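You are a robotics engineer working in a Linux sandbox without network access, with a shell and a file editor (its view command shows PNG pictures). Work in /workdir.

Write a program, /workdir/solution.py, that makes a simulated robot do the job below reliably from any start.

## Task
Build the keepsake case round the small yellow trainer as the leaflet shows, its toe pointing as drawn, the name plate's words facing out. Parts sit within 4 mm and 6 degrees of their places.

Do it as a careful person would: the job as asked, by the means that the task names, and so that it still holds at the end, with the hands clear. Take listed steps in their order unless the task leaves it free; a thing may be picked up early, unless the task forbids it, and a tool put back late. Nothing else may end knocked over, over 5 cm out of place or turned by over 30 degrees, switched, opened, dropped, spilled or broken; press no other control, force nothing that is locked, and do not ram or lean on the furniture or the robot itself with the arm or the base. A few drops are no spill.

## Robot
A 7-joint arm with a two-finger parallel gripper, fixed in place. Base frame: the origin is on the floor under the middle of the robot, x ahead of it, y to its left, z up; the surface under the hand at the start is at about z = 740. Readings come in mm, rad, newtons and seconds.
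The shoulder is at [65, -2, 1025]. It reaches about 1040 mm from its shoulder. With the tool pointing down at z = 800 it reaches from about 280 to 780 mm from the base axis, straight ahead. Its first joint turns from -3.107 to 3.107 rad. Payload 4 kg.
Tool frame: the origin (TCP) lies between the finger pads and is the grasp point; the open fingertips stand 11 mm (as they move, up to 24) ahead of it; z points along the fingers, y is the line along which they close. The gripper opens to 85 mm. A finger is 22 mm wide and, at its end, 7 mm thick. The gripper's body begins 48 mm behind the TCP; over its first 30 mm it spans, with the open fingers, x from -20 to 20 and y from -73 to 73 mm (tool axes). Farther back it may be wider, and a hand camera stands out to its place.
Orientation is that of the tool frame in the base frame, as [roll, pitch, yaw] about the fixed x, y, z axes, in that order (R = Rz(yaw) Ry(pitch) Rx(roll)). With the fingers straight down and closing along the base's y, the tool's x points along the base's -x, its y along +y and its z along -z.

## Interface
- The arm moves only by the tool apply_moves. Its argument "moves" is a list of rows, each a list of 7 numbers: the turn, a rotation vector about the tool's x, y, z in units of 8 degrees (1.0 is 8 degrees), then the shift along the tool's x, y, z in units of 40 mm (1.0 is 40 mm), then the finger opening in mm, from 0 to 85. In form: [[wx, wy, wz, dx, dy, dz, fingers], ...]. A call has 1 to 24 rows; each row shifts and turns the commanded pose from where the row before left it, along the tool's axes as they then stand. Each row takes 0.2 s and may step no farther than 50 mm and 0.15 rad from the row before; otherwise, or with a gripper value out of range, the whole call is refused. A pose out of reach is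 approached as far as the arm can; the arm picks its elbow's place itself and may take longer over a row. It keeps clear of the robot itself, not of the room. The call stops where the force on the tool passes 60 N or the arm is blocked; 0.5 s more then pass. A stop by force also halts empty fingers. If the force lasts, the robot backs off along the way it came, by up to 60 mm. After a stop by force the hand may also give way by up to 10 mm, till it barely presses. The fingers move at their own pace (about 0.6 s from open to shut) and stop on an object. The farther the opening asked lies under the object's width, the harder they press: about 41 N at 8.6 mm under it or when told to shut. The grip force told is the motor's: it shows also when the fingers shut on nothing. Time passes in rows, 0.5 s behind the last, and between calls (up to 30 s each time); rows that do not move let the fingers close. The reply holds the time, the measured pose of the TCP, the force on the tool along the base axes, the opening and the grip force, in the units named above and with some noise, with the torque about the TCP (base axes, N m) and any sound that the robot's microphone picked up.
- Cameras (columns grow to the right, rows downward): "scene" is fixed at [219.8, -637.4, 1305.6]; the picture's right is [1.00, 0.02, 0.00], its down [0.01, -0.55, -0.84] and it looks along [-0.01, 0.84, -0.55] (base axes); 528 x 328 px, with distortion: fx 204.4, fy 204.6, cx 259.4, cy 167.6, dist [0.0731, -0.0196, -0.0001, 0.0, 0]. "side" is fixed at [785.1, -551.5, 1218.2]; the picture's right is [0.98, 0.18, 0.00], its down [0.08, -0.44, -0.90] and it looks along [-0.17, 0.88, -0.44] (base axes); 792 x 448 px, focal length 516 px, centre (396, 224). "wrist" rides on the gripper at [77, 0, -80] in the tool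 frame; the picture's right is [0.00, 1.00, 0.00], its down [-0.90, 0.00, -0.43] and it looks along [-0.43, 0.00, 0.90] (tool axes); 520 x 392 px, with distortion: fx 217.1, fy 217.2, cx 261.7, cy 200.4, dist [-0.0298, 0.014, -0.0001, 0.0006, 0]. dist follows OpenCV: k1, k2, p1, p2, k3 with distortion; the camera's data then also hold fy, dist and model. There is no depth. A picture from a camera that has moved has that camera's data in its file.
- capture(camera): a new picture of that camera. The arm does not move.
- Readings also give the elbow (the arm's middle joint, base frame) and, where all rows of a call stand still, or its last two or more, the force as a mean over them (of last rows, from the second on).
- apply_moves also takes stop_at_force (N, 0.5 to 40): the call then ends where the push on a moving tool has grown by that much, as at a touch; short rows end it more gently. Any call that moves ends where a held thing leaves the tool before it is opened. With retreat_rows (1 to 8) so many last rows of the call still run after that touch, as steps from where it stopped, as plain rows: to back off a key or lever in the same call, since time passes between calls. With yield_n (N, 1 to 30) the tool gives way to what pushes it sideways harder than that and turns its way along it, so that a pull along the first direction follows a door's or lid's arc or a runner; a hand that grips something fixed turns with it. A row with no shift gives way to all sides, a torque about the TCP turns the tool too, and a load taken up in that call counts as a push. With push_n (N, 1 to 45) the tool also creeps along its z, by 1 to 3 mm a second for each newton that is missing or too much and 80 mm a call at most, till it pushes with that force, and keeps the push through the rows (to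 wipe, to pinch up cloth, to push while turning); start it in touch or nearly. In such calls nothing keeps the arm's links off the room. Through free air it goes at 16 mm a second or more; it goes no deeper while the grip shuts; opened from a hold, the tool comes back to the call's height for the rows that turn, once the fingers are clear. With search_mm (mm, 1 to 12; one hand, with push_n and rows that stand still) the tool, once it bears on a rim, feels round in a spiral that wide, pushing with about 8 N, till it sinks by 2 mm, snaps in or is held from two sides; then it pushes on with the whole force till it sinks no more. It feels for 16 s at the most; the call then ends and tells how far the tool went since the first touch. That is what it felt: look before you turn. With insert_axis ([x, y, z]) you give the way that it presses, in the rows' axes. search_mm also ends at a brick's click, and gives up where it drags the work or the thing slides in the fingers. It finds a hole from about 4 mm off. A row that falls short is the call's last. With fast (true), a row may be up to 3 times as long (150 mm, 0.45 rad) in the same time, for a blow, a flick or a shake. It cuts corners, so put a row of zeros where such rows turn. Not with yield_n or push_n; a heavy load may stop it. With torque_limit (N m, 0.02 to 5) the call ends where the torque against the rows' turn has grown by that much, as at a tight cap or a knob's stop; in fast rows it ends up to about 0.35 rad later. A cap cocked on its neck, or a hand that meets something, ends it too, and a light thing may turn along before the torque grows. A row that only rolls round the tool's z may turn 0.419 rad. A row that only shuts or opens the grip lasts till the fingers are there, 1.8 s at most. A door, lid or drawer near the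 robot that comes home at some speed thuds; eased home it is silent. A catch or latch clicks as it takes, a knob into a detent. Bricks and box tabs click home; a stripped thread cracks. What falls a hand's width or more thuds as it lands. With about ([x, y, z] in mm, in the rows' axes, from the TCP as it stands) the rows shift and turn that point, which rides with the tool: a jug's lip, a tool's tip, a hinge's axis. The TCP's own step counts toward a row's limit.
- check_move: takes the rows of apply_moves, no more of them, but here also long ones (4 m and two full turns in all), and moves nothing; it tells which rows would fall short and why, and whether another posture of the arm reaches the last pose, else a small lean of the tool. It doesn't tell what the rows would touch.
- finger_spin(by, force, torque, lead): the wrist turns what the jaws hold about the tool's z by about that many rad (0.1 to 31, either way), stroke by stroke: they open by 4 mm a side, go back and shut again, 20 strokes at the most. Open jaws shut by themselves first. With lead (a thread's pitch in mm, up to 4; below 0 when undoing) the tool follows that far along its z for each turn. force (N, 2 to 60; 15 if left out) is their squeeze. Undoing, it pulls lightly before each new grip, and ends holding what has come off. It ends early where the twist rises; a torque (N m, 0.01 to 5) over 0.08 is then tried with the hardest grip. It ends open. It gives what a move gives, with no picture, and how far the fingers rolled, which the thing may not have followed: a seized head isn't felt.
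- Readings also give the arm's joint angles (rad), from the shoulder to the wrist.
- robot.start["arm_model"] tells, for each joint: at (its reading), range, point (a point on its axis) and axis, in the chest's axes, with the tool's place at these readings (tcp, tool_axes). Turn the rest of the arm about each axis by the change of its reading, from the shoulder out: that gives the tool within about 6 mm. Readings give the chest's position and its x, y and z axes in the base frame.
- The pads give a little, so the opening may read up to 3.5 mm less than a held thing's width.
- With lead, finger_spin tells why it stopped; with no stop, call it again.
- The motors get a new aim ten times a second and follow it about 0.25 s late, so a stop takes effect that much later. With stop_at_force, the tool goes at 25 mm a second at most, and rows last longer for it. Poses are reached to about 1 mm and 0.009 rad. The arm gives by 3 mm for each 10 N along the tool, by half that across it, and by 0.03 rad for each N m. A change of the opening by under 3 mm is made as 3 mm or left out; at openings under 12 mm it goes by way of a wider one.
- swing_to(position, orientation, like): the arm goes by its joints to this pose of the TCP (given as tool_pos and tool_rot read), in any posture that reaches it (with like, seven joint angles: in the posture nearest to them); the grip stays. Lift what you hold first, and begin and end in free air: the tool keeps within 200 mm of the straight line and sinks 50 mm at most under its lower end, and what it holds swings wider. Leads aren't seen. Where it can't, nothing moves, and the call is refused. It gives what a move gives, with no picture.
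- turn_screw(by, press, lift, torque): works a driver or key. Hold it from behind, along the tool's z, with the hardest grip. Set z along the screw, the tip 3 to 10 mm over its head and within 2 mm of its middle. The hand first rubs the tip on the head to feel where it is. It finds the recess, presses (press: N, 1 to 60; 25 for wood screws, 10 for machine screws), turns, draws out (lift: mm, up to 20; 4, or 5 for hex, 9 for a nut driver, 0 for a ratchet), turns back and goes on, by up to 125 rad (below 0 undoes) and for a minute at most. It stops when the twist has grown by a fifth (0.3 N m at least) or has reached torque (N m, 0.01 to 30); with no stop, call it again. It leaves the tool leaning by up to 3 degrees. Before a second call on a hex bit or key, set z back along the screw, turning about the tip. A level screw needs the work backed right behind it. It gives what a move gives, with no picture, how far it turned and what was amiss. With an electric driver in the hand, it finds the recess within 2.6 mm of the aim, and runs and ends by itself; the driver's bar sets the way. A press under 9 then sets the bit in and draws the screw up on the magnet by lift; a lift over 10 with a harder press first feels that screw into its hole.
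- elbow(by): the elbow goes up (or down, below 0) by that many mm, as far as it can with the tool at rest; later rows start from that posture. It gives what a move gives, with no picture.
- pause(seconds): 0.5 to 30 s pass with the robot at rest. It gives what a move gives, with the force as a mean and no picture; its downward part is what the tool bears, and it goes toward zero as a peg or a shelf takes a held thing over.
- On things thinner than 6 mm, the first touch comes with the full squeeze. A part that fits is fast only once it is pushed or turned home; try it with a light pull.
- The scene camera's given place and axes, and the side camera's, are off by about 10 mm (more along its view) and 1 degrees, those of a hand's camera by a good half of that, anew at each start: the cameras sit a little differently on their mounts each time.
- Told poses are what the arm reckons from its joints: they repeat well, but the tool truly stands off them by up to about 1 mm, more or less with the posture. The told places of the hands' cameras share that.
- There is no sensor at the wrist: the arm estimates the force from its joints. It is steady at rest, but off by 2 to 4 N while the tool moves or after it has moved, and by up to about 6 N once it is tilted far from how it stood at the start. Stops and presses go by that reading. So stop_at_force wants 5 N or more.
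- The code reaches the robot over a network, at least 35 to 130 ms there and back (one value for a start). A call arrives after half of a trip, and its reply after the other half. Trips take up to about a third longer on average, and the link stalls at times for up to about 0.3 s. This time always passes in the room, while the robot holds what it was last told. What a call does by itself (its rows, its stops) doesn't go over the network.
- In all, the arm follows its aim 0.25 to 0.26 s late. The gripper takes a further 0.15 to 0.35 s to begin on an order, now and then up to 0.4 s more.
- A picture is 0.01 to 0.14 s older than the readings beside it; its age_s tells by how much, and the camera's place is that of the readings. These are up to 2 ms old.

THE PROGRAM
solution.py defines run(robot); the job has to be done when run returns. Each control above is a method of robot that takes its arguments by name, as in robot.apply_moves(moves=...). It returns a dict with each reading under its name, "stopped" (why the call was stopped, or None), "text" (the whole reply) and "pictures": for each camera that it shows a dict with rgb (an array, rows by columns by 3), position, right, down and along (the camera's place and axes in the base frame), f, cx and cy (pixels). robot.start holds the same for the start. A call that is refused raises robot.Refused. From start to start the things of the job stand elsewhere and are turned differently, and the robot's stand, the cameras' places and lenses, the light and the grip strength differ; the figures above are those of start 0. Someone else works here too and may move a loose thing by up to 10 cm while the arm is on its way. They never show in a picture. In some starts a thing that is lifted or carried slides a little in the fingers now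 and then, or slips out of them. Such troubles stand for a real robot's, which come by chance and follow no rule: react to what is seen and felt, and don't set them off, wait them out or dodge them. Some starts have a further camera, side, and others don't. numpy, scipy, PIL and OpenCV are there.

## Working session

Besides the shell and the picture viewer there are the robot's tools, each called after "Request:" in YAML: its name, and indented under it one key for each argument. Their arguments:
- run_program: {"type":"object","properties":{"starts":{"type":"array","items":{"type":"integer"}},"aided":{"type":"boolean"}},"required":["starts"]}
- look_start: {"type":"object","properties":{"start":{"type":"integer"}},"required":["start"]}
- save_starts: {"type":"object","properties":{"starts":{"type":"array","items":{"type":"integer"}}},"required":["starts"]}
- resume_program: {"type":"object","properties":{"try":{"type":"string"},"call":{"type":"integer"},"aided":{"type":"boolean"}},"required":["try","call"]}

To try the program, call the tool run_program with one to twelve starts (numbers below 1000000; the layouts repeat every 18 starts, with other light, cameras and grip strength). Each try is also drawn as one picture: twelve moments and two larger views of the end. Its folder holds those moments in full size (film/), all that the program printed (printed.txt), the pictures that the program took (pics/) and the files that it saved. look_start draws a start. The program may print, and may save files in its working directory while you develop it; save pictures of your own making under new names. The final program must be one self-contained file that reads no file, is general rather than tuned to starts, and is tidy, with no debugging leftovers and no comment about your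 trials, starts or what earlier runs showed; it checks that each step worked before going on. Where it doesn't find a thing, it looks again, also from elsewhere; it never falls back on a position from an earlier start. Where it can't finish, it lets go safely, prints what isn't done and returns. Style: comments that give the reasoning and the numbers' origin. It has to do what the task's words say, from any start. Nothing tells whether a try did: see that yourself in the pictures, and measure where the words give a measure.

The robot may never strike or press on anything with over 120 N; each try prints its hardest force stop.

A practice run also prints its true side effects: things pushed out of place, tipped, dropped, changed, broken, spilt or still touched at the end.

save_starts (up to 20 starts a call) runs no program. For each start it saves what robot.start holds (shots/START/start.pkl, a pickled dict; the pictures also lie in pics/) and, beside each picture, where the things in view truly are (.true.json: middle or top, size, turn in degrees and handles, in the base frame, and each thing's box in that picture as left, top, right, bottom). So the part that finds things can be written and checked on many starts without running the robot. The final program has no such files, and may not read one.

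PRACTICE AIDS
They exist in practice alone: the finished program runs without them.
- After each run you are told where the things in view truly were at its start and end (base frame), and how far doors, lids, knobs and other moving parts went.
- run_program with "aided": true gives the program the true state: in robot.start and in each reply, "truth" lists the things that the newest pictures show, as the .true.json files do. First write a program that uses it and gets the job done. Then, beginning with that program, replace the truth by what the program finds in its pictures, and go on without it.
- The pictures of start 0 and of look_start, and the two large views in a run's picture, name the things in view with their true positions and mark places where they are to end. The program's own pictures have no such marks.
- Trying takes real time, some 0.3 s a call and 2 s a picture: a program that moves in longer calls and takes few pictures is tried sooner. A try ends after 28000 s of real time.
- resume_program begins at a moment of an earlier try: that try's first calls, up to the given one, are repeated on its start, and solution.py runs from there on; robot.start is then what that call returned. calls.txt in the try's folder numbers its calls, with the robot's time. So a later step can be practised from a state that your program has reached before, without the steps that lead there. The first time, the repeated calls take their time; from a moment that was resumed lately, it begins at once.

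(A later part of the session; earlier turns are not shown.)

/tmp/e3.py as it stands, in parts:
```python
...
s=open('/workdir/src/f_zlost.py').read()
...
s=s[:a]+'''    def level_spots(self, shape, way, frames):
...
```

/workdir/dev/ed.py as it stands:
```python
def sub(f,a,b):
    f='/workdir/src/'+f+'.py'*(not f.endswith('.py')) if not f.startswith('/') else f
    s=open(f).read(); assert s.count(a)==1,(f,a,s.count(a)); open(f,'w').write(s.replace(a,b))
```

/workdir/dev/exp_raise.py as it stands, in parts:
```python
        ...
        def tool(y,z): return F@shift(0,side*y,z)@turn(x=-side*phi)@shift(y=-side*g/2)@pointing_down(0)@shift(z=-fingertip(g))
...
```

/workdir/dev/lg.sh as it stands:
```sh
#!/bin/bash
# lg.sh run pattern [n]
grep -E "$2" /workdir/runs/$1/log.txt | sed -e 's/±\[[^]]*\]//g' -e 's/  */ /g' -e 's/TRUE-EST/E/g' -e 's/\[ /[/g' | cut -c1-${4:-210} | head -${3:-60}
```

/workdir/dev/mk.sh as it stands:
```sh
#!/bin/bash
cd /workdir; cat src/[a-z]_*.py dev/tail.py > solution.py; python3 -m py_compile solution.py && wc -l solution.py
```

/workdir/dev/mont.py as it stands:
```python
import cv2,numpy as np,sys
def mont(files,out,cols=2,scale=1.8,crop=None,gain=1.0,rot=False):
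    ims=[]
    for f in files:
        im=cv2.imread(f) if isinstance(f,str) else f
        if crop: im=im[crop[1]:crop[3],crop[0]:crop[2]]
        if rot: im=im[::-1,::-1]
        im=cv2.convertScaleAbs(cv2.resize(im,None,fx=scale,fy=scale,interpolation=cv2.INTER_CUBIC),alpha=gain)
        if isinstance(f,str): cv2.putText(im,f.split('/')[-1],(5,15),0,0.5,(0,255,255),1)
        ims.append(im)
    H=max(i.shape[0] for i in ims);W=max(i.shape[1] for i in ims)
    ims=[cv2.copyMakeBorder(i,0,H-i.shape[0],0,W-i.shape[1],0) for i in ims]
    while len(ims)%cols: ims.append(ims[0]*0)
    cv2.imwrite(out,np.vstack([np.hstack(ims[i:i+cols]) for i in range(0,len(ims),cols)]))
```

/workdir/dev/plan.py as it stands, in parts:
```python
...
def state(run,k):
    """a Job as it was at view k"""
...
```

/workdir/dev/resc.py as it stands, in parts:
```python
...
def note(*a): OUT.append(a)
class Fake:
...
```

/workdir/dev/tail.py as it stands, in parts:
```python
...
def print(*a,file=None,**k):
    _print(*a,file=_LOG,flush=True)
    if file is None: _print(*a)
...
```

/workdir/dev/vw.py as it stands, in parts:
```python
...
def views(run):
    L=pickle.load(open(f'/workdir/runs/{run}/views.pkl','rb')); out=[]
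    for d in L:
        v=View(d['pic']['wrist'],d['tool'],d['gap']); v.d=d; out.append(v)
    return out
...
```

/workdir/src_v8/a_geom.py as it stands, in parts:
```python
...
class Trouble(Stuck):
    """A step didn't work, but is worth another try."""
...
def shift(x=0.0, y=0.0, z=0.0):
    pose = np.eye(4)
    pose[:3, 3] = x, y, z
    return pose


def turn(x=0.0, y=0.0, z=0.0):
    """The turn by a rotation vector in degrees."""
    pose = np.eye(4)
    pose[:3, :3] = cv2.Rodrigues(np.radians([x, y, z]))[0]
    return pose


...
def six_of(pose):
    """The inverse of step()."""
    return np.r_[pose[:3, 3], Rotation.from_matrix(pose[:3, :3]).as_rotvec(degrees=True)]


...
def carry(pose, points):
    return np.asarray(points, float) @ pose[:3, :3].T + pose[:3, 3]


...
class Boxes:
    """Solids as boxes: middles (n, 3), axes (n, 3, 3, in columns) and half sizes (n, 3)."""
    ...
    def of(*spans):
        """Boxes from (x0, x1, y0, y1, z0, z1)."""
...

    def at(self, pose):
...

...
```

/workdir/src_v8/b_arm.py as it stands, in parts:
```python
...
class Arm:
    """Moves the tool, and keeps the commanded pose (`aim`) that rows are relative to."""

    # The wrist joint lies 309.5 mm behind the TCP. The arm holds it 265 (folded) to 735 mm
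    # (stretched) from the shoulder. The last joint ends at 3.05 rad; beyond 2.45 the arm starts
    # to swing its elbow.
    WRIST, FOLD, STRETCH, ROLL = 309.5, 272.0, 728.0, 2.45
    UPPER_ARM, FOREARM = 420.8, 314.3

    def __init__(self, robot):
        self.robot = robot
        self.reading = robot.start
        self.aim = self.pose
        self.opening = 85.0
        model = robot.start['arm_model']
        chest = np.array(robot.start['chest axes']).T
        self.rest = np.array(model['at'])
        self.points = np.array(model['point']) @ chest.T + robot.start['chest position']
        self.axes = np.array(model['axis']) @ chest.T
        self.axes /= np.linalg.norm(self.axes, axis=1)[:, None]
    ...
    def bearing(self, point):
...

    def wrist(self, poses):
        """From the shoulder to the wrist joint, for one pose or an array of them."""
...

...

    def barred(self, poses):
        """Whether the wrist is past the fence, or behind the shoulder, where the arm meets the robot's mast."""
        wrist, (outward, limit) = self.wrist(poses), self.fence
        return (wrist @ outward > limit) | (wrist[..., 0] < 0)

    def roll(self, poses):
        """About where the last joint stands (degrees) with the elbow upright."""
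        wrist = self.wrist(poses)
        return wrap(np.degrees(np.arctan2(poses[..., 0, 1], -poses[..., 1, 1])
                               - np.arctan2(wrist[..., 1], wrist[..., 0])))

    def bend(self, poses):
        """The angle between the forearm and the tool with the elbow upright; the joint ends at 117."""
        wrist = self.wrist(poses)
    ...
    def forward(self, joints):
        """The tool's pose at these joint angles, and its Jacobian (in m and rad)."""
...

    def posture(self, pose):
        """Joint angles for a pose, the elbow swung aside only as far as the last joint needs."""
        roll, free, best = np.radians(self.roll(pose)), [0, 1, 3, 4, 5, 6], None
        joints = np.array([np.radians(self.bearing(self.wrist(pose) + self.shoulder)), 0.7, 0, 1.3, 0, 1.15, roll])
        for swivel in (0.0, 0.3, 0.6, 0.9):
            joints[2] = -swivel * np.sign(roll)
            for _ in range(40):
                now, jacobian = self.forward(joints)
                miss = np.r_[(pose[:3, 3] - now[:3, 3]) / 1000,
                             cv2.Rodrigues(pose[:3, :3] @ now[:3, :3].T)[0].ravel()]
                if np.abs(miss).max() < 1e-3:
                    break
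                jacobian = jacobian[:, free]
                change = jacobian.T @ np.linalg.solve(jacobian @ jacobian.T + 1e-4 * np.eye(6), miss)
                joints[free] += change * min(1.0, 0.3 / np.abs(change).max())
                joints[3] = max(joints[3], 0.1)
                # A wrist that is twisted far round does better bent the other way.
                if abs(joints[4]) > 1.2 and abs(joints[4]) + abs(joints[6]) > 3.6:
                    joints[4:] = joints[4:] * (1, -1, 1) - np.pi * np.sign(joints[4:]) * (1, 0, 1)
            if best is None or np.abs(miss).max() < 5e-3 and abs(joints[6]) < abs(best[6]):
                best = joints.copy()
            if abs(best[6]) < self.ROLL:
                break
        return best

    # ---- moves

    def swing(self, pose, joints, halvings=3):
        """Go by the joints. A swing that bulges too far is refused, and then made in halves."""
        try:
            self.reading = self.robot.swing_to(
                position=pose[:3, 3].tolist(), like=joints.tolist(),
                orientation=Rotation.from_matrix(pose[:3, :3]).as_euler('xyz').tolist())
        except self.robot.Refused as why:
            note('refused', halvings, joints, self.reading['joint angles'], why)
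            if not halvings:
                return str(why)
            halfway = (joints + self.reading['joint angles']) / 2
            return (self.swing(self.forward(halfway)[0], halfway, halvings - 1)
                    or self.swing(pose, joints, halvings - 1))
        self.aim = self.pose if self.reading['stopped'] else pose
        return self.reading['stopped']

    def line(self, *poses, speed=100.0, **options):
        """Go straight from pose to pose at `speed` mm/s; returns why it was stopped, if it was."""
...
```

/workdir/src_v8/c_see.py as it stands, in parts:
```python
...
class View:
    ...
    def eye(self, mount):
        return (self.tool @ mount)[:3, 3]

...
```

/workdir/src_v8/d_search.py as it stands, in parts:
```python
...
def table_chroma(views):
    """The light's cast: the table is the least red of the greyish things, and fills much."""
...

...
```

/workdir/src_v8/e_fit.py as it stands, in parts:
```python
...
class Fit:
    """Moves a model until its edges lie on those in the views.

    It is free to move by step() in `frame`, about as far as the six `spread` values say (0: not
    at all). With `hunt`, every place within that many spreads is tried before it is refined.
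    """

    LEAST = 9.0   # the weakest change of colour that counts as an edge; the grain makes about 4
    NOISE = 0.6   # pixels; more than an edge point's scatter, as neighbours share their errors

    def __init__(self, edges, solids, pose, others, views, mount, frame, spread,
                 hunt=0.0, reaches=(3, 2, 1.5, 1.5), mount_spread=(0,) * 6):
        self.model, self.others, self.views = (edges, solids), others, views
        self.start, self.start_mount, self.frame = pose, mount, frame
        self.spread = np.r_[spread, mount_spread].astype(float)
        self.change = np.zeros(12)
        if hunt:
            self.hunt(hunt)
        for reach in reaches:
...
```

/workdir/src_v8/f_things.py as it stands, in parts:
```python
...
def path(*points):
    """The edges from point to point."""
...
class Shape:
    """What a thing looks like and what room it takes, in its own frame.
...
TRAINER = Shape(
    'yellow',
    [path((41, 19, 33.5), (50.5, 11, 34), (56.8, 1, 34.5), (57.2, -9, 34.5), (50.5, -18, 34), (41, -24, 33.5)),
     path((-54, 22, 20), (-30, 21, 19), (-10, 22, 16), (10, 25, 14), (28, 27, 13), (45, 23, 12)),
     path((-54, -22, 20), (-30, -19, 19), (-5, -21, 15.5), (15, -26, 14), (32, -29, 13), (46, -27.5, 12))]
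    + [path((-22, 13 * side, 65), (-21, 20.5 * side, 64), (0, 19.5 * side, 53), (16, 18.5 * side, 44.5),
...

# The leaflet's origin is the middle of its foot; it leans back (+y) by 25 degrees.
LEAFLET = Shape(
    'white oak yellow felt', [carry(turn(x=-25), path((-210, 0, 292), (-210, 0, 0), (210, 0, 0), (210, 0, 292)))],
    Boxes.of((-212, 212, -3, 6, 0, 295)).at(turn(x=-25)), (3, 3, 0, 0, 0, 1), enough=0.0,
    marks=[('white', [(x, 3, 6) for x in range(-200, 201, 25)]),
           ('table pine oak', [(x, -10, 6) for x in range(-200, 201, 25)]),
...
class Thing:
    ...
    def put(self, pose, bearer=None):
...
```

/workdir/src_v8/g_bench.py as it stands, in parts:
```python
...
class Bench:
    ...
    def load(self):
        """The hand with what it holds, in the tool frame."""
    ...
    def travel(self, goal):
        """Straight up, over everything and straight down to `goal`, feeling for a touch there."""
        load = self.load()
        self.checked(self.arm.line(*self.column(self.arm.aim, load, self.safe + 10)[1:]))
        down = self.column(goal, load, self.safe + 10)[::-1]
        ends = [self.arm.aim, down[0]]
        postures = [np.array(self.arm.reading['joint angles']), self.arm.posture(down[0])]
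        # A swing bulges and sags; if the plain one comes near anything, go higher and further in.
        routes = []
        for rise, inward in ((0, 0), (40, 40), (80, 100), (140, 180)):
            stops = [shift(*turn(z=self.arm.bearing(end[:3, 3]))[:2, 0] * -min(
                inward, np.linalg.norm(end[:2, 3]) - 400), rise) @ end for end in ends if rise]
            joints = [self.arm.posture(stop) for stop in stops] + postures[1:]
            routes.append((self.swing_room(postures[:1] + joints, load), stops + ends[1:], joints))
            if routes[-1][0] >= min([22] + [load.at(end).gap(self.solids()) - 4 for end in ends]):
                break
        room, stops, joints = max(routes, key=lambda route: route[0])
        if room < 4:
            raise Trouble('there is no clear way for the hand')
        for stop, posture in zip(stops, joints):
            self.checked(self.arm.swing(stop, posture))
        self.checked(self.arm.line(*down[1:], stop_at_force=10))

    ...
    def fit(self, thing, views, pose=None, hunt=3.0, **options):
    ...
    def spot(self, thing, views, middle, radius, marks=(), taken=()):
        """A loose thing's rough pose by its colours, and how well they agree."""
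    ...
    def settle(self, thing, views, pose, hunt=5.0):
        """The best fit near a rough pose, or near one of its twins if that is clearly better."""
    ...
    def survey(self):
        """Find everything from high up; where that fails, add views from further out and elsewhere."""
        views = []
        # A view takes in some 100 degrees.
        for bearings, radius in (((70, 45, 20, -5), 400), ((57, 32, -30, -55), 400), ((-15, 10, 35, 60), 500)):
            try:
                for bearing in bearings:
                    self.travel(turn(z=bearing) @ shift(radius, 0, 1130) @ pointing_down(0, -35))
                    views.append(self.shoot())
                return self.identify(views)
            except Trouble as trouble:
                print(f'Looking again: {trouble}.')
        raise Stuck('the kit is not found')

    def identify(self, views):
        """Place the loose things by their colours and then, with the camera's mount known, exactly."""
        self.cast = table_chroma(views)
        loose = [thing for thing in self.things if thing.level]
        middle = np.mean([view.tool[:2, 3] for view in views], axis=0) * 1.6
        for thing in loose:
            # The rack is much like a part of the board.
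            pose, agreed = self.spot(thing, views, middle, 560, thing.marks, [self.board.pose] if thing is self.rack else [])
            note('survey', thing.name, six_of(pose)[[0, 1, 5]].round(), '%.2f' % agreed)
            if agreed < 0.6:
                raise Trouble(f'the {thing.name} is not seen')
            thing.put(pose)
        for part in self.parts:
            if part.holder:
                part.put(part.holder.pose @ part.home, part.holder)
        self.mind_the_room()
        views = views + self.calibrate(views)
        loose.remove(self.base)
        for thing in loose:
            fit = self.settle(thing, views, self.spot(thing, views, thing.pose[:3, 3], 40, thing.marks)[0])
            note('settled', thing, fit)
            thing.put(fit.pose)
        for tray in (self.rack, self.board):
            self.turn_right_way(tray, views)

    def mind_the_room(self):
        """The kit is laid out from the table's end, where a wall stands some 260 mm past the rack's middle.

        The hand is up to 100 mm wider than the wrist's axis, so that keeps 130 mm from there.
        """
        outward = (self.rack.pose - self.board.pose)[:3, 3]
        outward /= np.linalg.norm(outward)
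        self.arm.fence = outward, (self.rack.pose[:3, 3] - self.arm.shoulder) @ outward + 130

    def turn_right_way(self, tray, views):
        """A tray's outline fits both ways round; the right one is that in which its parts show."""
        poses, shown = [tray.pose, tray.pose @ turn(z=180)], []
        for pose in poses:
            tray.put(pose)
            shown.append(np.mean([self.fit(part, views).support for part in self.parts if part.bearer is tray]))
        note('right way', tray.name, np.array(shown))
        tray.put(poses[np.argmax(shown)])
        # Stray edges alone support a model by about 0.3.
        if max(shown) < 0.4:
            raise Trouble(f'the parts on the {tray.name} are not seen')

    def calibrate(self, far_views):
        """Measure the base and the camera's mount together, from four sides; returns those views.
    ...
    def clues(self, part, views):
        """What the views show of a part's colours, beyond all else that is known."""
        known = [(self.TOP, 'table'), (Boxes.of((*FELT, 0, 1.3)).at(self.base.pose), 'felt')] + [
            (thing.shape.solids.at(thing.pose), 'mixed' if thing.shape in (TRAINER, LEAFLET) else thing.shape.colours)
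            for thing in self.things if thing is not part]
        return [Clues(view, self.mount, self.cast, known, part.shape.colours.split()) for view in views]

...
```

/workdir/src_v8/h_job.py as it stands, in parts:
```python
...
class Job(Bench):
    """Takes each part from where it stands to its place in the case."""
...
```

View /tmp/m.png

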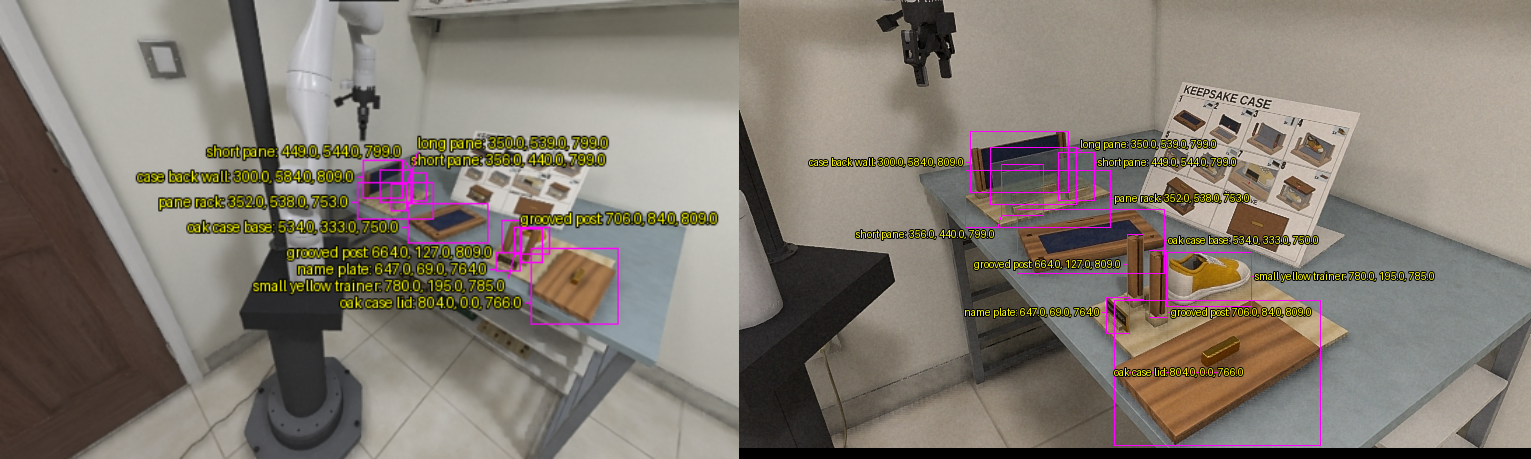

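```bash
cd /workdir; python3 - <<'E'
import json,numpy as np,cv2
def ray(cam,u,v):
    j=json.load(open(f'start0/pics/000_{cam}.json'))
    p=np.array([[(u-j['cx'])/j['f'],(v-j['cy'])/j.get('fy',j['f'])]])
    if 'dist' in j: p=cv2.undistortPoints(p[None],np.eye(3),np.array(j['dist'],float))[0]
    d=p[0,0]*np.array(j['right'])+p[0,1]*np.array(j['down'])+j['along']; return np.array(j['position']),d
im=cv2.imread('start0/pics/000_scene.png').sum(2)
for v in (20,60,100,140):
    u=np.flatnonzero(im[v,150:205]<200)+150; print(v,u.min(),u.max(),[np.degrees(np.arctan2(*ray('scene',x,v)[1][1::-1])).round(1) for x in (u.min(),u.max())])
im=cv2.imread('start0/pics/000_side.png').sum(2)
for v in (140,180,220):
    u=np.flatnonzero(im[v,:60]<200); print(v,u.min(),u.max(),[np.degrees(np.arctan2(*ray('side',x,v)[1][1::-1])).round(1) for x in (u.min(),u.max())])
print(ray('scene',1,1)[0],ray('side',1,1)[0])
E
```

```text
20 168 183 [np.float64(110.4), np.float64(107.4)]
60 175 189 [np.float64(110.7), np.float64(107.6)]
100 183 196 [np.float64(110.8), np.float64(107.7)]
140 153 204 [np.float64(120.2), np.float64(107.4)]
140 0 10 [np.float64(139.0), np.float64(138.3)]
180 0 23 [np.float64(140.0), np.float64(138.4)]
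220 15 36 [np.float64(140.0), np.float64(138.4)]
[ 219.8 -637.4 1305.6] [ 785.1 -551.5 1218.2]
```

```bash
cd /workdir; cat > solution.py <<'E'
import pickle
def run(robot):
    pickle.dump(robot.start,open('state.pkl','wb'))
    print({k:v for k,v in robot.start.items() if k in('tool_pos','tool_rot','joint angles','finger_gap','elbow')})
E
tail -3 runs/028_start91/calls.txt; cat dev/off.py
```

```text
532 1094.0 s apply_moves
533 1098.0 s apply_moves
534 1099.2 s apply_moves
import sys,pickle,glob,os,numpy as np,cv2,time
sys.path.insert(0,'/workdir'); sys.path.insert(0,'/workdir/dev')
np.set_printoptions(precision=2,suppress=True,linewidth=200)
exec(''.join(open(f).read() for f in sorted(glob.glob('/workdir/src/[a-z]_*.py'))))
from mont import mont
def pose_of(r):
    p=shift(*r['tool_pos']); p[:3,:3]=Rotation.from_euler('xyz',r['tool_rot']).as_matrix(); return p
def load(run):
    log=pickle.load(open(f'/workdir/runs/{run}/log.pkl','rb')); V={}; truth={}
    for k,r in log.items():
        if 'wrist' not in r['pictures']: continue
        V[k]=View(r['pictures']['wrist'],pose_of(r['last']),r['last']['finger_gap']); V[k].truth=r.get('truth')
    return V
import json
def truth(s):
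    T={}
    for f in glob.glob(f'/workdir/shots/{s}/**/*.true.json',recursive=True):
        d=json.load(open(f)); d=d if isinstance(d,list) else d.get('things',d)
        for t in d:
            L=T.setdefault(t['name'],[])
            if not any(u['centre']==t['centre'] for u in L): L.append(t)
    out={}
    P=lambda t,z: shift(t['centre'][0],t['centre'][1],z)@turn(z=t['yaw'])
    out['base']=P(T['oak case base'][0],760)@shift(y=10.6)
    out['wall']=P(T['case back wall'][0],867); out['rack']=out['wall']@shift(0,-70,-118)
    out['plate']=P(T['name plate'][0],779); out['board']=out['plate']@shift(75,128,-30)
    out['shoe']=P(T['small yellow trainer'][0],749); out['lid']=P(T['oak case lid'][0],T['oak case lid'][0]['centre'][2]+18)
    out['posts']=[P(t,867) for t in T['grooved post']]; out['shorts']=[P(t,849) for t in T['short pane']]; out['long']=P(T['long pane'][0],849)
    if 'leaflet' in T: out['leaflet']=P(T['leaflet'][0],740)
    return out
def draw(fit,scale=3,pad=25,only=None):
    ims=[]
    for i,tr in enumerate(fit.traces(1.5)):
        if only is not None and i not in only or len(tr.points)<3: continue
        off,there=tr.nearest(fit.LEAST); lo=np.maximum(tr.pixels.min(0)-pad,0).astype(int); hi=(tr.pixels.max(0)+pad).astype(int)
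        im=cv2.convertScaleAbs(cv2.resize(tr.view.rgb[lo[1]:hi[1],lo[0]:hi[0],::-1],None,fx=scale,fy=scale,interpolation=cv2.INTER_CUBIC),alpha=1.25)
        for p,o,t in zip(tr.pixels,off,there):
            q=((p-lo+.5)*scale-.5).round().astype(int); cv2.circle(im,tuple(int(x) for x in q),1,(0,255,0) if t and abs(o)<.8 else (0,0,255),-1)
        ims.append(im)
    return ims
def calib(V,T,keys=('cal','survey'),M=None,oth=Boxes()):
    vs=[v for k,v in V.items() if k.startswith(keys)]; M=M0 if M is None else M
    f=Fit(BASE.edges[:4],BASE.solids,T,oth,vs,M,T,(10,10,0,0,0,3),reaches=(24,16,10,6,3),mount_spread=(6,6,6,.7,.7,.7))
    f=Fit(BASE.edges,BASE.solids,f.pose,oth,vs,f.mount,f.pose,(10,10,0,0,0,3),mount_spread=(6,6,6,.7,.7,.7))
    return f,vs
_s=pickle.load(open('/workdir/shots/1/start.pkl','rb')); M0=told_mount(_s['pictures']['wrist'],pose_of(_s))
```

Request:
resume_program:
  try: "028_start91"
  call: 534
  aided: true

```text
start 91: the program ran to its end; ended at 1100 s after 0 calls; force stops 0; side effects: kc plate on the floor; picture: runs/030_start91/film.png
truly, at the start (base frame, mm): oak case base middle [448.0, 219.0, 750.0], turned 22.0 degrees; case back wall middle [228.0, 447.0, 809.0], turned 49.0 degrees; grooved post middle [543.0, -5.0, 809.0], turned -37.0 degrees; grooved post middle [591.0, -41.0, 809.0], turned -37.0 degrees; small yellow trainer middle [646.0, 81.0, 785.0], turned 53.0 degrees; short pane middle [286.0, 303.0, 799.0], turned 49.0 degrees; short pane middle [378.0, 408.0, 799.0], turned 49.0 degrees; long pane middle [279.0, 402.0, 799.0], turned 49.0 degrees; name plate middle [535.0, -65.0, 764.0], turned -37.0 degrees; oak case lid middle [805.0, -52.0, 767.0], turned 11.0 degrees; pane rack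 middle [281.0, 400.0, 753.0], turned -41.0 degrees
truly, at the end (base frame, mm): oak case base middle [448.0, 220.0, 750.0], turned 22.0 degrees; case back wall middle [425.0, 276.0, 804.0], turned 22.0 degrees; grooved post middle [358.0, 141.0, 804.0], turned 22.0 degrees; grooved post middle [567.0, 226.0, 804.0], turned 112.0 degrees; small yellow trainer middle [444.0, 230.0, 797.0], turned 22.0 degrees; short pane middle [340.0, 188.0, 810.0], turned 112.0 degrees; short pane middle [549.0, 272.0, 810.0], turned 112.0 degrees; long pane middle [463.0, 184.0, 810.0], turned 22.0 degrees; name plate middle [386.0, -591.0, 1.0], turned 168.0 degrees; oak case lid middle [806.0, -52.0, 767.0], turned 11.0 degrees; case lid board middle [673.0, -8.0, 752.0], turned -37.0 degrees
{'tool_pos': [500.1, -115.8, 1026.1], 'tool_rot': [3.129, -1.225, 0.937], 'finger_gap': 72.4, 'joint angles': [-0.902, 0.597, 0.03, 1.85, 1.991, -1.491, -0.656], 'elbow': [202.1, -189.1, 1373.2]}
```

```bash
cd /workdir; cat dev/resc.py | head -30; cat > /tmp/t.py <<'E'
exec(open('/workdir/dev/sk.py').read())
j=Job(Fake(91)); s=pickle.load(open('/workdir/runs/030_start91/state.pkl','rb')); j.arm.reading=s; j.arm.aim=j.arm.pose
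q=np.array(s['joint angles']); print(q)
for rise, inward in ((0, 0), (40, 40), (80, 100), (140, 180)):
    end=j.arm.aim
    stop=shift(*turn(z=j.arm.bearing(end[:3, 3]))[:2, 0] * -min(inward, np.linalg.norm(end[:2, 3]) - 400), rise) @ end
    print(j.arm.posture(stop), j.arm.wrist(stop))
E
python3 /tmp/t.py
```

```text
exec(open('/workdir/dev/vw.py').read())
OUT=[]
def note(*a): OUT.append(a)
class Fake:
    def __init__(s,k): s.start=pickle.load(open(f'/workdir/shots/{k%18}/start.pkl','rb'))
def scene(k,T,name,pose):
    j=Job(Fake(k))
    for t in j.things:
        if t.name in T: t.put(T[t.name])
    for p in j.parts:
        if p.name==name: break
        p.put(j.base.pose@p.places[0],j.base)
    for p in j.parts[j.parts.index(p)+1:]:
        if p.holder: p.put(p.holder.pose@p.home,p.holder)
    part=next(p for p in j.parts if p.name==name); part.put(pose); part.astray=True
    part.put(Ground(j.solids([part]),pose[:3,3]).snapped(part.shape,pose))
    return j,part
def fallen(pat='.'):
    for n in sorted(f[-7:-4] for f in glob.glob('/workdir/dev/F0*.pkl')):
        F=pickle.load(open('/workdir/dev/F%s.pkl'%n,'rb')); P=pickle.load(open('/workdir/dev/P%s.pkl'%n,'rb'))
        for (r,name),p in F.items():
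            if re.search(pat,r+' '+name) and name!='trainer': yield r,name,*scene(int(r[9:]),P[r,name][2],name,p)
LIM=np.array([3.054,2.199,3.054,2.53,3.054,2.042,3.054])
def ik(j,pose):
    q=j.arm.posture(pose); e=np.abs(six_of(inv(pose)@j.arm.forward(q)[0])).max()
    return '%s%s'%(np.round(q[[3,4,5,6]],1),' BAD %.0f'%e if e>3 or (np.abs(q)>LIM).any() else '')
[-0.9   0.6   0.03  1.85  1.99 -1.49 -0.66]
[-1.13  0.62 -0.3   1.85 -1.05  1.33  2.41] [ 264.43 -348.1   106.1 ]
[-0.98  0.47 -0.    1.92 -1.09  1.54  2.44] [ 225.75 -337.92  146.1 ]
[-1.09  0.32 -0.    2.   -1.02  1.64  2.42] [ 167.73 -322.65  186.1 ]
[-1.12  0.21 -0.    1.92 -1.02  1.76  2.27] [ 154.83 -319.26  246.1 ]
```

```bash
cd /workdir; cat > /tmp/e.py <<'E'
exec(open('/workdir/dev/ed.py').read())
s=open('/workdir/src/b_arm.py').read()
a=s.index('    def posture(self, pose):'); b=s.index('    # ---- moves')
s=s[:a]+'''    def solve(self, pose, joints):
        """Joint angles for a pose, near the given ones and with the elbow swung as far; and if they reach it."""
        joints, free = np.array(joints), [0, 1, 3, 4, 5, 6]
        for _ in range(40):
            now, jacobian = self.forward(joints)
            miss = np.r_[(pose[:3, 3] - now[:3, 3]) / 1000, cv2.Rodrigues(pose[:3, :3] @ now[:3, :3].T)[0].ravel()]
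            if np.abs(miss).max() < 1e-3:
                break
            jacobian = jacobian[:, free]
            change = jacobian.T @ np.linalg.solve(jacobian @ jacobian.T + 1e-4 * np.eye(6), miss)
            joints[free] += change * min(1.0, 0.3 / np.abs(change).max())
            joints[3] = max(joints[3], 0.1)
            # A wrist that is twisted far round does better bent the other way.
            if abs(joints[4]) > 1.2 and abs(joints[4]) + abs(joints[6]) > 3.6:
                joints[4:] = joints[4:] * (1, -1, 1) - np.pi * np.sign(joints[4:]) * (1, 0, 1)
        return joints, np.abs(miss).max() < 5e-3

    def posture(self, pose):
        """Joint angles for a pose, the elbow swung aside only as far as the last joint needs."""
        roll, best = np.radians(self.roll(pose)), None
        joints = [np.radians(self.bearing(self.wrist(pose) + self.shoulder)), 0.7, 0, 1.3, 0, 1.15, roll]
        for swivel in (0.0, 0.3, 0.6, 0.9):
            joints, reached = self.solve(pose, [*joints[:2], -swivel * np.sign(roll), *joints[3:]])
            if best is None or reached and abs(joints[6]) < abs(best[6]):
                best = joints
            if abs(best[6]) < self.ROLL:
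                break
        return best

'''+s[b:]
open('/workdir/src/b_arm.py','w').write(s)
sub('b_arm','''    UPPER_ARM, FOREARM = 420.8, 314.3
''','''    UPPER_ARM, FOREARM = 420.8, 314.3
    # The robot's mast, from the shoulder, as the fixed cameras show it. Swings that bring the
    # arm's axis within some 125 mm of it are refused.
    MAST, OFF_THE_MAST = np.array([-128.0, 182.0]), 128.0
''')
sub('b_arm','''    def barred(self, poses):
        """Whether the wrist is past the fence, or behind the shoulder, where the arm meets the robot's mast."""
        wrist, (outward, limit) = self.wrist(poses), self.fence
        return (wrist @ outward > limit) | (wrist[..., 0] < 0)
''','''    def triangle(self, poses):
        """With the elbow upright: the level direction to the wrist, how far out that is, and the forearm's slope."""
        wrist = self.wrist(poses)
        distance, out = np.linalg.norm(wrist, axis=-1), np.linalg.norm(wrist[..., :2], axis=-1)
        cosine = (distance ** 2 + self.FOREARM ** 2 - self.UPPER_ARM ** 2) / (2 * distance * self.FOREARM)
        slope = np.arctan2(wrist[..., 2], out) - np.arccos(np.clip(cosine, -1, 1))
        return wrist[..., :2] / out[..., None], out, slope

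    def barred(self, poses):
        """Whether the wrist is past the fence, or the arm too near the mast."""
        (way, out, slope), (outward, limit) = self.triangle(poses), self.fence
        nearest = np.clip(way @ self.MAST, np.minimum(out - self.FOREARM * np.cos(slope), 0), out)
        return ((np.linalg.norm(nearest[..., None] * way - self.MAST, axis=-1) < self.OFF_THE_MAST)
                | (way[..., 0] < -0.2) | (self.wrist(poses) @ outward > limit))
''')
sub('b_arm','''        wrist = self.wrist(poses)
        distance, level = np.linalg.norm(wrist, axis=-1), np.linalg.norm(wrist[..., :2], axis=-1)
        cosine = (distance ** 2 + self.FOREARM ** 2 - self.UPPER_ARM ** 2) / (2 * distance * self.FOREARM)
        slope = np.arctan2(wrist[..., 2], level) - np.arccos(np.clip(cosine, -1, 1))
        outward = (wrist[..., :2] * poses[..., :2, 2]).sum(-1) / level
''','''        way, _, slope = self.triangle(poses)
        outward = (way * poses[..., :2, 2]).sum(-1)
''')
sub('b_arm','''        """Go by the joints. A swing that bulges too far is refused, and then made in halves."""''',
'''        """Go by the joints. A swing that bulges too far is refused: it is made in halves, a short one straight."""''')
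sub('b_arm','''            if not halvings:
                return str(why)
''','''            if not halvings:
                return str(why) if self.barred(pose) else self.line(pose, speed=60)
''')
sub('g_bench','''            joints = [self.arm.posture(stop) for stop in stops] + postures[1:]
''','''            joints = [self.arm.solve(stop, like)[0] for stop, like in zip(stops, postures)] + postures[1:]
''')
sub('g_bench','''((57, 32, -30, -55), 400), ((-15, 10, 35, 60), 500)):''','''((-15, 10, 35, 60), 500), ((22, -30, -55), 550)):''')
s=open('/workdir/src/g_bench.py').read()
a=s.index('    def identify(self, views):'); b=s.index('    def mind_the_room(self):')
s=s[:a]+'''    def identify(self, views):
        """Place the loose things by their colours and then, with the camera's mount known, exactly."""
        self.cast = table_chroma(views)
        middle = np.mean([view.tool[:2, 3] for view in views], axis=0) * 1.6
        # The rack is much like a part of the board, so it is sought elsewhere.
        tried = {thing: [] for thing in self.things if thing.level}
        tried[self.rack] = tried[self.board]

        def next_place(thing):
            pose, agreed = self.spot(thing, views, middle, 560, thing.marks, tried[thing])
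            note('survey', thing.name, six_of(pose)[[0, 1, 5]].round(), '%.2f' % agreed)
            tried[thing].append(pose)
            return pose, agreed

        for thing in tried:
            pose, agreed = next_place(thing)
            if agreed < 0.6:
                raise Trouble(f'the {thing.name} is not seen')
            thing.put(pose)
        for part in self.parts:
            if part.holder:
                part.put(part.holder.pose @ part.home, part.holder)
        near = self.calibrate(views)

        def measured(thing, pose):
            return self.settle(thing, views + near, self.spot(thing, views + near, pose[:3, 3], 40, thing.marks)[0])

        for thing in tried:
            if thing is not self.base:
                fits = [measured(thing, thing.pose)]
                # The room may have a thing's colours too, but hardly its edges.
                while len(fits) < 4 and not fits[-1].good:
                    fits.append(measured(thing, next_place(thing)[0]))
                thing.put(max(fits, key=lambda fit: fit.support).pose)
                note('settled', thing, *fits)
        for tray in (self.rack, self.board):
            self.turn_right_way(tray, views + near)
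        self.mind_the_room()

'''+s[b:]
open('/workdir/src/g_bench.py','w').write(s)
E
python3 /tmp/e.py; grep -h 'settled' runs/02[0-7]*/log.txt | awk '{n=$4; for(i=5;i<=NF;i++) if($i=="{sup"){print n, $(i+1); break}}' | awk '{split($2,a,"/"); if(!($1 in m)||a[1]<m[$1])m[$1]=a[1]; if(!($1 in w)||a[2]<w[$1])w[$1]=a[2]; c[$1]++} END{for(k in m)print k,c[k],m[k],w[k]}'; grep -h 'settled: \(rack\|board\|lid\|trainer\)' runs/0[12]*/log.txt | awk '{split($6,a,"/"); if (a[1]<0.72) print}' | cut -c1-200 | head -30
```

```text
board 63 0.90 0.81
lid 63 0.63 0.59
leaflet 63 0.00 0.00
trainer 63 0.74 0.74
rack 63 0.78 0.59
  60.5 v7 settled: lid {sup 0.70/0.62 n370 d [-0.1 -0.3 -0.  -0.7  0.1  0.3] ±[0.1 0.5 0.4 0.2 0.2 0.2] TRUE-EST[-0.6 -11.0 0.3 yaw -0.5 tilt 0]}
  61.7 v7 settled: lid {sup 0.70/0.61 n369 d [-0.1  0.3 -0.1  0.2 -0.2  0.1] ±[0.2 0.5 0.4 0.2 0.2 0.2] TRUE-EST[-0.3 -11.5 0.8 yaw -0.3 tilt 0]}
  62.2 v7 settled: lid {sup 0.65/0.60 n458 d [ 0.7  2.1  0.8 -2.6 -0.8  0.6] ±[0.2 0.3 0.4 0.2 0.2 0.2] TRUE-EST[0.6 -11.1 -1.7 yaw -1.4 tilt 4]}
  62.2 v7 settled: lid {sup 0.65/0.59 n458 d [ 0.  -0.4 -0.3 -0.4 -0.1  0.3] ±[0.2 0.3 0.4 0.2 0.2 0.1] TRUE-EST[0.1 -9.9 -0.4 yaw -0.9 tilt 4]}
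  61.6 v7 settled: lid {sup 0.70/0.62 n367 d [-0.2 -5.3  0.3 -4.4 -0.3  0.4] ±[0.2 0.4 0.4 0.2 0.2 0.2] TRUE-EST[-0.3 -7.5 -0.0 yaw -0.7 tilt 0]}
  57.9 v7 settled: lid {sup 0.68/0.67 n451 d [-0.  -1.5 -1.7 -0.8 -0.4  0.4] ±[0.2 0.4 0.4 0.2 0.2 0.2] TRUE-EST[0.9 -8.2 1.6 yaw 0.2 tilt 4]}
  58.3 v7 settled: lid {sup 0.70/0.67 n460 d [ 0.1 -1.9 -1.4  0.1 -0.2  0.4] ±[0.1 0.4 0.4 0.1 0.1 0.1] TRUE-EST[0.4 -5.0 2.5 yaw -0.1 tilt 4]}
  60.1 v7 settled: lid {sup 0.63/0.61 n461 d [ 0.  -0.2 -0.3  0.1 -0.1  0.1] ±[0.1 0.4 0.3 0.2 0.2 0.2] TRUE-EST[1.5 -9.9 2.1 yaw 1.9 tilt 4]}
  58.1 v7 settled: rack {sup 0.10/0.09 n109 d [-0.1  0.8  0.   0.   0.   0.3] ±[0.7 1.  0.3 0.  0.  0.4] TRUE-EST[331.8 -952.1 -0.5 yaw 19.5 tilt 0]}
```

```bash
cd /workdir; cat > /tmp/e.py <<'E'
exec(open('/workdir/dev/ed.py').read())
s=open('/workdir/src/g_bench.py').read()
a=s.index('    def identify(self, views):'); b=s.index('    def mind_the_room(self):')
s=s[:a]+'''    def identify(self, views):
        """Place the loose things by their colours and then, with the camera's mount known, exactly."""
        self.cast = table_chroma(views)
        middle = np.mean([view.tool[:2, 3] for view in views], axis=0) * 1.6
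        tried = {thing: [] for thing in self.things if thing.level}
        tried[self.rack] = tried[self.board]   # the rack is much like a part of the board

        def next_place(thing):
            pose, agreed = self.spot(thing, views, middle, 560, thing.marks, tried[thing])
            note('survey', thing.name, six_of(pose)[[0, 1, 5]].round(), '%.2f' % agreed)
            tried[thing].append(pose)
            return pose, agreed

        for thing in tried:
            pose, agreed = next_place(thing)
            if agreed < 0.6:
                raise Trouble(f'the {thing.name} is not seen')
            thing.put(pose)
        for part in self.parts:
            if part.holder:
                part.put(part.holder.pose @ part.home, part.holder)
        all_views = views + self.calibrate(views)

        def closer(thing, pose):
            return self.spot(thing, all_views, pose[:3, 3], 40, thing.marks)[0]

        self.leaflet.put(closer(self.leaflet, self.leaflet.pose))
        for thing in tried:
            if thing not in (self.leaflet, self.base):
                fits = [self.settle(thing, all_views, closer(thing, thing.pose))]
                # Something in the room may have a thing's colours, but hardly its edges too.
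                while len(fits) < 4 and fits[-1].support < Fit.CHANCE + 0.2:
                    fits.append(self.settle(thing, all_views, closer(thing, next_place(thing)[0])))
                thing.put(max(fits, key=lambda fit: fit.support).pose)
                note('settled', thing, *fits)
        for tray in (self.rack, self.board):
            self.turn_right_way(tray, all_views)
        self.mind_the_room()

'''+s[b:]
open('/workdir/src/g_bench.py','w').write(s)
sub('g_bench','''        # Stray edges alone support a model by about 0.3.
        if max(shown) < 0.4:''','''        if max(shown) < Fit.CHANCE + 0.1:''')
sub('e_fit','''as neighbours share their errors
''','''as neighbours share their errors
    CHANCE = 0.3  # the support that stray edges alone give a model
''')
sub('f_things','''# The leaflet's origin is the middle of its foot; it leans back (+y) by 25 degrees.
LEAFLET = Shape(
    'white oak yellow felt', [carry(turn(x=-25), path((-210, 0, 292), (-210, 0, 0), (210, 0, 0), (210, 0, 292)))],
    Boxes.of((-212, 212, -3, 6, 0, 295)).at(turn(x=-25)), (3, 3, 0, 0, 0, 1), enough=0.0,
''','''# The leaflet's origin is the middle of its foot; it leans back (+y) by 25 degrees. It only has to
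# be kept clear of, for which its colours place it well enough.
LEAFLET = Shape(
    'mixed', [np.empty((0, 2, 3))], Boxes.of((-212, 212, -3, 6, 0, 295)).at(turn(x=-25)), None,
''')
sub('g_bench',"'mixed' if thing.shape in (TRAINER, LEAFLET) else","'mixed' if thing.shape is TRAINER else")
E
python3 /tmp/e.py; bash dev/mk.sh
```

```text
2109 solution.py
```

Request:
run_program:
  starts: [91]
  aided: true

```text
start 91: the program ran to its end; ended at 642 s after 329 calls; force stops 0; side effects: none; picture: runs/031_start91/film.png
truly, at the start (base frame, mm): oak case base middle [448.0, 219.0, 750.0], turned 22.0 degrees; case back wall middle [228.0, 447.0, 809.0], turned 49.0 degrees; grooved post middle [543.0, -5.0, 809.0], turned -37.0 degrees; grooved post middle [591.0, -41.0, 809.0], turned -37.0 degrees; small yellow trainer middle [646.0, 81.0, 785.0], turned 53.0 degrees; short pane middle [286.0, 303.0, 799.0], turned 49.0 degrees; short pane middle [378.0, 408.0, 799.0], turned 49.0 degrees; long pane middle [279.0, 402.0, 799.0], turned 49.0 degrees; name plate middle [535.0, -65.0, 764.0], turned -37.0 degrees; oak case lid middle [805.0, -52.0, 767.0], turned 11.0 degrees; pane rack middle [281.0, 400.0, 753.0], turned -41.0 degrees
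truly, at the end (base frame, mm): oak case base middle [448.0, 219.0, 750.0], turned 22.0 degrees; case back wall middle [425.0, 275.0, 804.0], turned 22.0 degrees; grooved post middle [358.0, 140.0, 805.0], turned 22.0 degrees; grooved post middle [568.0, 225.0, 805.0], turned 112.0 degrees; small yellow trainer middle [444.0, 229.0, 797.0], turned 22.0 degrees; short pane middle [340.0, 186.0, 810.0], turned 112.0 degrees; short pane middle [549.0, 271.0, 810.0], turned 112.0 degrees; long pane middle [463.0, 183.0, 810.0], turned 22.0 degrees; name plate middle [473.0, 158.0, 767.0], turned 22.0 degrees; oak case lid middle [445.0, 230.0, 870.0], turned 22.0 degrees; leaflet middle [665.0, 410.0, 873.0], turned -47.0 degrees; pane rack middle [281.0, 400.0, 753.0], turned -41.0 degrees; case lid board middle [672.0, -8.0, 752.0], turned -37.0 degrees
The case is built.
cpu 44
```

```bash
cd /workdir; bash dev/lg.sh 031_start91 'survey|settled|calibrated|name plate|brass' 40 260; cat dev/felt.py
```

```text
 19.2 v3 survey: leaflet [591. 350. -47.] 0.85
 19.2 v3 survey: base [445. 237. 21.] 0.73
 19.2 v3 survey: board [669. 0. -37.] 0.82
 19.2 v3 survey: rack [281. 410. 47.] 0.88
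 19.2 v3 survey: trainer [642. 85. 56.] 0.81
 19.2 v3 survey: lid [787. -34. 8.] 0.93
 60.6 v7 calibrated: base {sup 0.98/0.95 n1941 d [0. 0. 0. 0. 0. -0.] E[-1.2 0.5 -0.5 yaw 0.0 tilt 0]} [0.53 2.35 -15.39 -0.01 0.79 -0.37]
 60.6 v7 settled: board {sup 0.94/0.92 n315 d [0. -0. 0. 0. 0. 0.] E[-1.2 -0.7 -0.7 yaw -0.0 tilt 0]}
 60.6 v7 settled: rack {sup 0.97/0.95 n403 d [-0. -0. 0. 0. 0. -0.] E[-1.3 0.4 -0.5 yaw 0.4 tilt 0]}
 60.6 v7 settled: trainer {sup 0.82/0.80 n450 d [-0.2 -0.1 0.1 0. 0. -0. ] E[-0.3 1.4 -0.2 yaw -0.1 tilt 0]}
 60.6 v7 settled: lid {sup 0.99/0.99 n344 d [0. -0. -0. -0. -0. -0.] E[-0.7 1.3 -0.9 yaw 0.0 tilt 0]}
 501.1 v45 twins: name plate [0.89]
 501.1 v45 located: name plate {sup 0.89/0.89 n90 d [-0. 0.4 0. 0.9 0. -0. ] E[-1.0 1.7 -0.1 yaw -0.1 tilt 0]}
 501.1 v45 brass: -1.0 0.2 [0.96 -190.82 277.45]
 501.1 v45 plan: name plate 3.0 44 1 [-0. 0. 1.52 127.28 127.28 0. ]
 516.3 v46 before the grip: name plate {sup 0.85/0.80 n160 d [-0. 0.4 0.1 -2.6 0. 0. ] E[-1.0 0.7 -0.2 yaw -0.1 tilt 0]} {sup 0.92/0.92 n74 d [-0. 0.1 0.2 -0.1 0. 0.1] E[-1.0 0.6 -0.3 yaw -0.1 tilt 0]}
 522.0 v47 gripped: name plate 60.0 {sup 0.96/0.96 n62 d [3.1 -0.2 -3.7 0. -3. 0.1] E[-1.2 -1.4 -4.0 yaw -0.0 tilt 0]} believed E[-1.4 0.9 -0.2 yaw -0.1 tilt 0]
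 524.3 v47 plan: name plate 2.8 1 1 [-0. 0. 1.52 127.28 127.28 0. ]
 536.1 v48 hover: name plate believed E[-1.3 1.8 -0.2 yaw 0.3 tilt 0]
 541.9 v48 felt: name plate [0 0] 7.5 [1.2 -0.6 0.6]
 548.5 v48 felt: name plate [0 -6] 8.2 [1.6 0.1 1.5]
 554.0 v48 felt: name plate [0 0] 7.9 [1.2 -0.8 0.5]
 558.9 v48 felt: name plate [0. 1.5] 7.8 [0.9 -1.4 0.3]
 565.7 v48 felt: name plate [-0. -1.5] -0.1 [2. -0.2 1.5]
 TRUTH NEW name plate [473.0, 158.0, 767.0] 22.0 0 was [472.0, 160.0, 793.0] 22.0
 573.2 v49 placed: name plate {sup 0.99/0.99 n75 d [0. 0.1 0.1 0.8 0. -0. ] E[-1.3 0.2 -0.1 yaw -0.0 tilt 0]} [0. -0.38 0.12 0.83 -0. -0.03]
import sys,glob,re,os
for run in sys.argv[1:]:
  for r in sorted(glob.glob(f'/workdir/runs/{run}_start*')):
    f=r+'/log.txt' if os.path.exists(r+'/log.txt') else r+'/printed.txt'; out=[]; cur=None
    for l in open(f):
        m=re.search(r'hover: (\w+ ?\w*?)( believed.*)?$',l)
        if m: cur=[m[1],[],(m[2] or '').replace(' believed TRUE-EST','')]; out.append(cur)
        m=re.search(r'felt: .*\] (-?[\d.]+) \[',l)
        if m and cur: cur[1].append(m[1])
    bad=[f'{n} {e} {" ".join(h[:9])}{"..%d"%len(h) if len(h)>9 else ""}' for n,h,e in out if len(h)>1]
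    if bad: print(r.split('/')[-1],len(out),' | '.join(bad))
```

```bash
cd /workdir; python3 - <<'E'
exec(open('/workdir/dev/vw.py').read())
V=views('031_start91')
a=[cv2.imread(f'runs/028_start91/pics/{k}_wrist.png') for k in (319,325,331,373)]; b=[V[k].rgb[...,::-1] for k in (46,47,48,48)]
c=lambda i:cv2.resize(i[185:285,200:320],None,fx=3,fy=3,interpolation=cv2.INTER_CUBIC)
cv2.imwrite('/tmp/m.png',np.vstack([np.hstack([c(i) for i in a]),np.hstack([c(i) for i in b])]))
for k in (319,325,331,373): print(json.load(open(f'runs/028_start91/pics/{k}_wrist.json'))['position'])
for k in (46,47,48): print(V[k].d['pic']['wrist']['position'])
E
```

```text
[580.2, -6.7, 886.3]
[580.8, -6.1, 859.7]
[445.1, 228.9, 888.8]
[444.7, 228.4, 888.7]
[580.6  -6.6 886.3]
[581.   -6.7 859.9]
[445.4 228.6 889.1]
```

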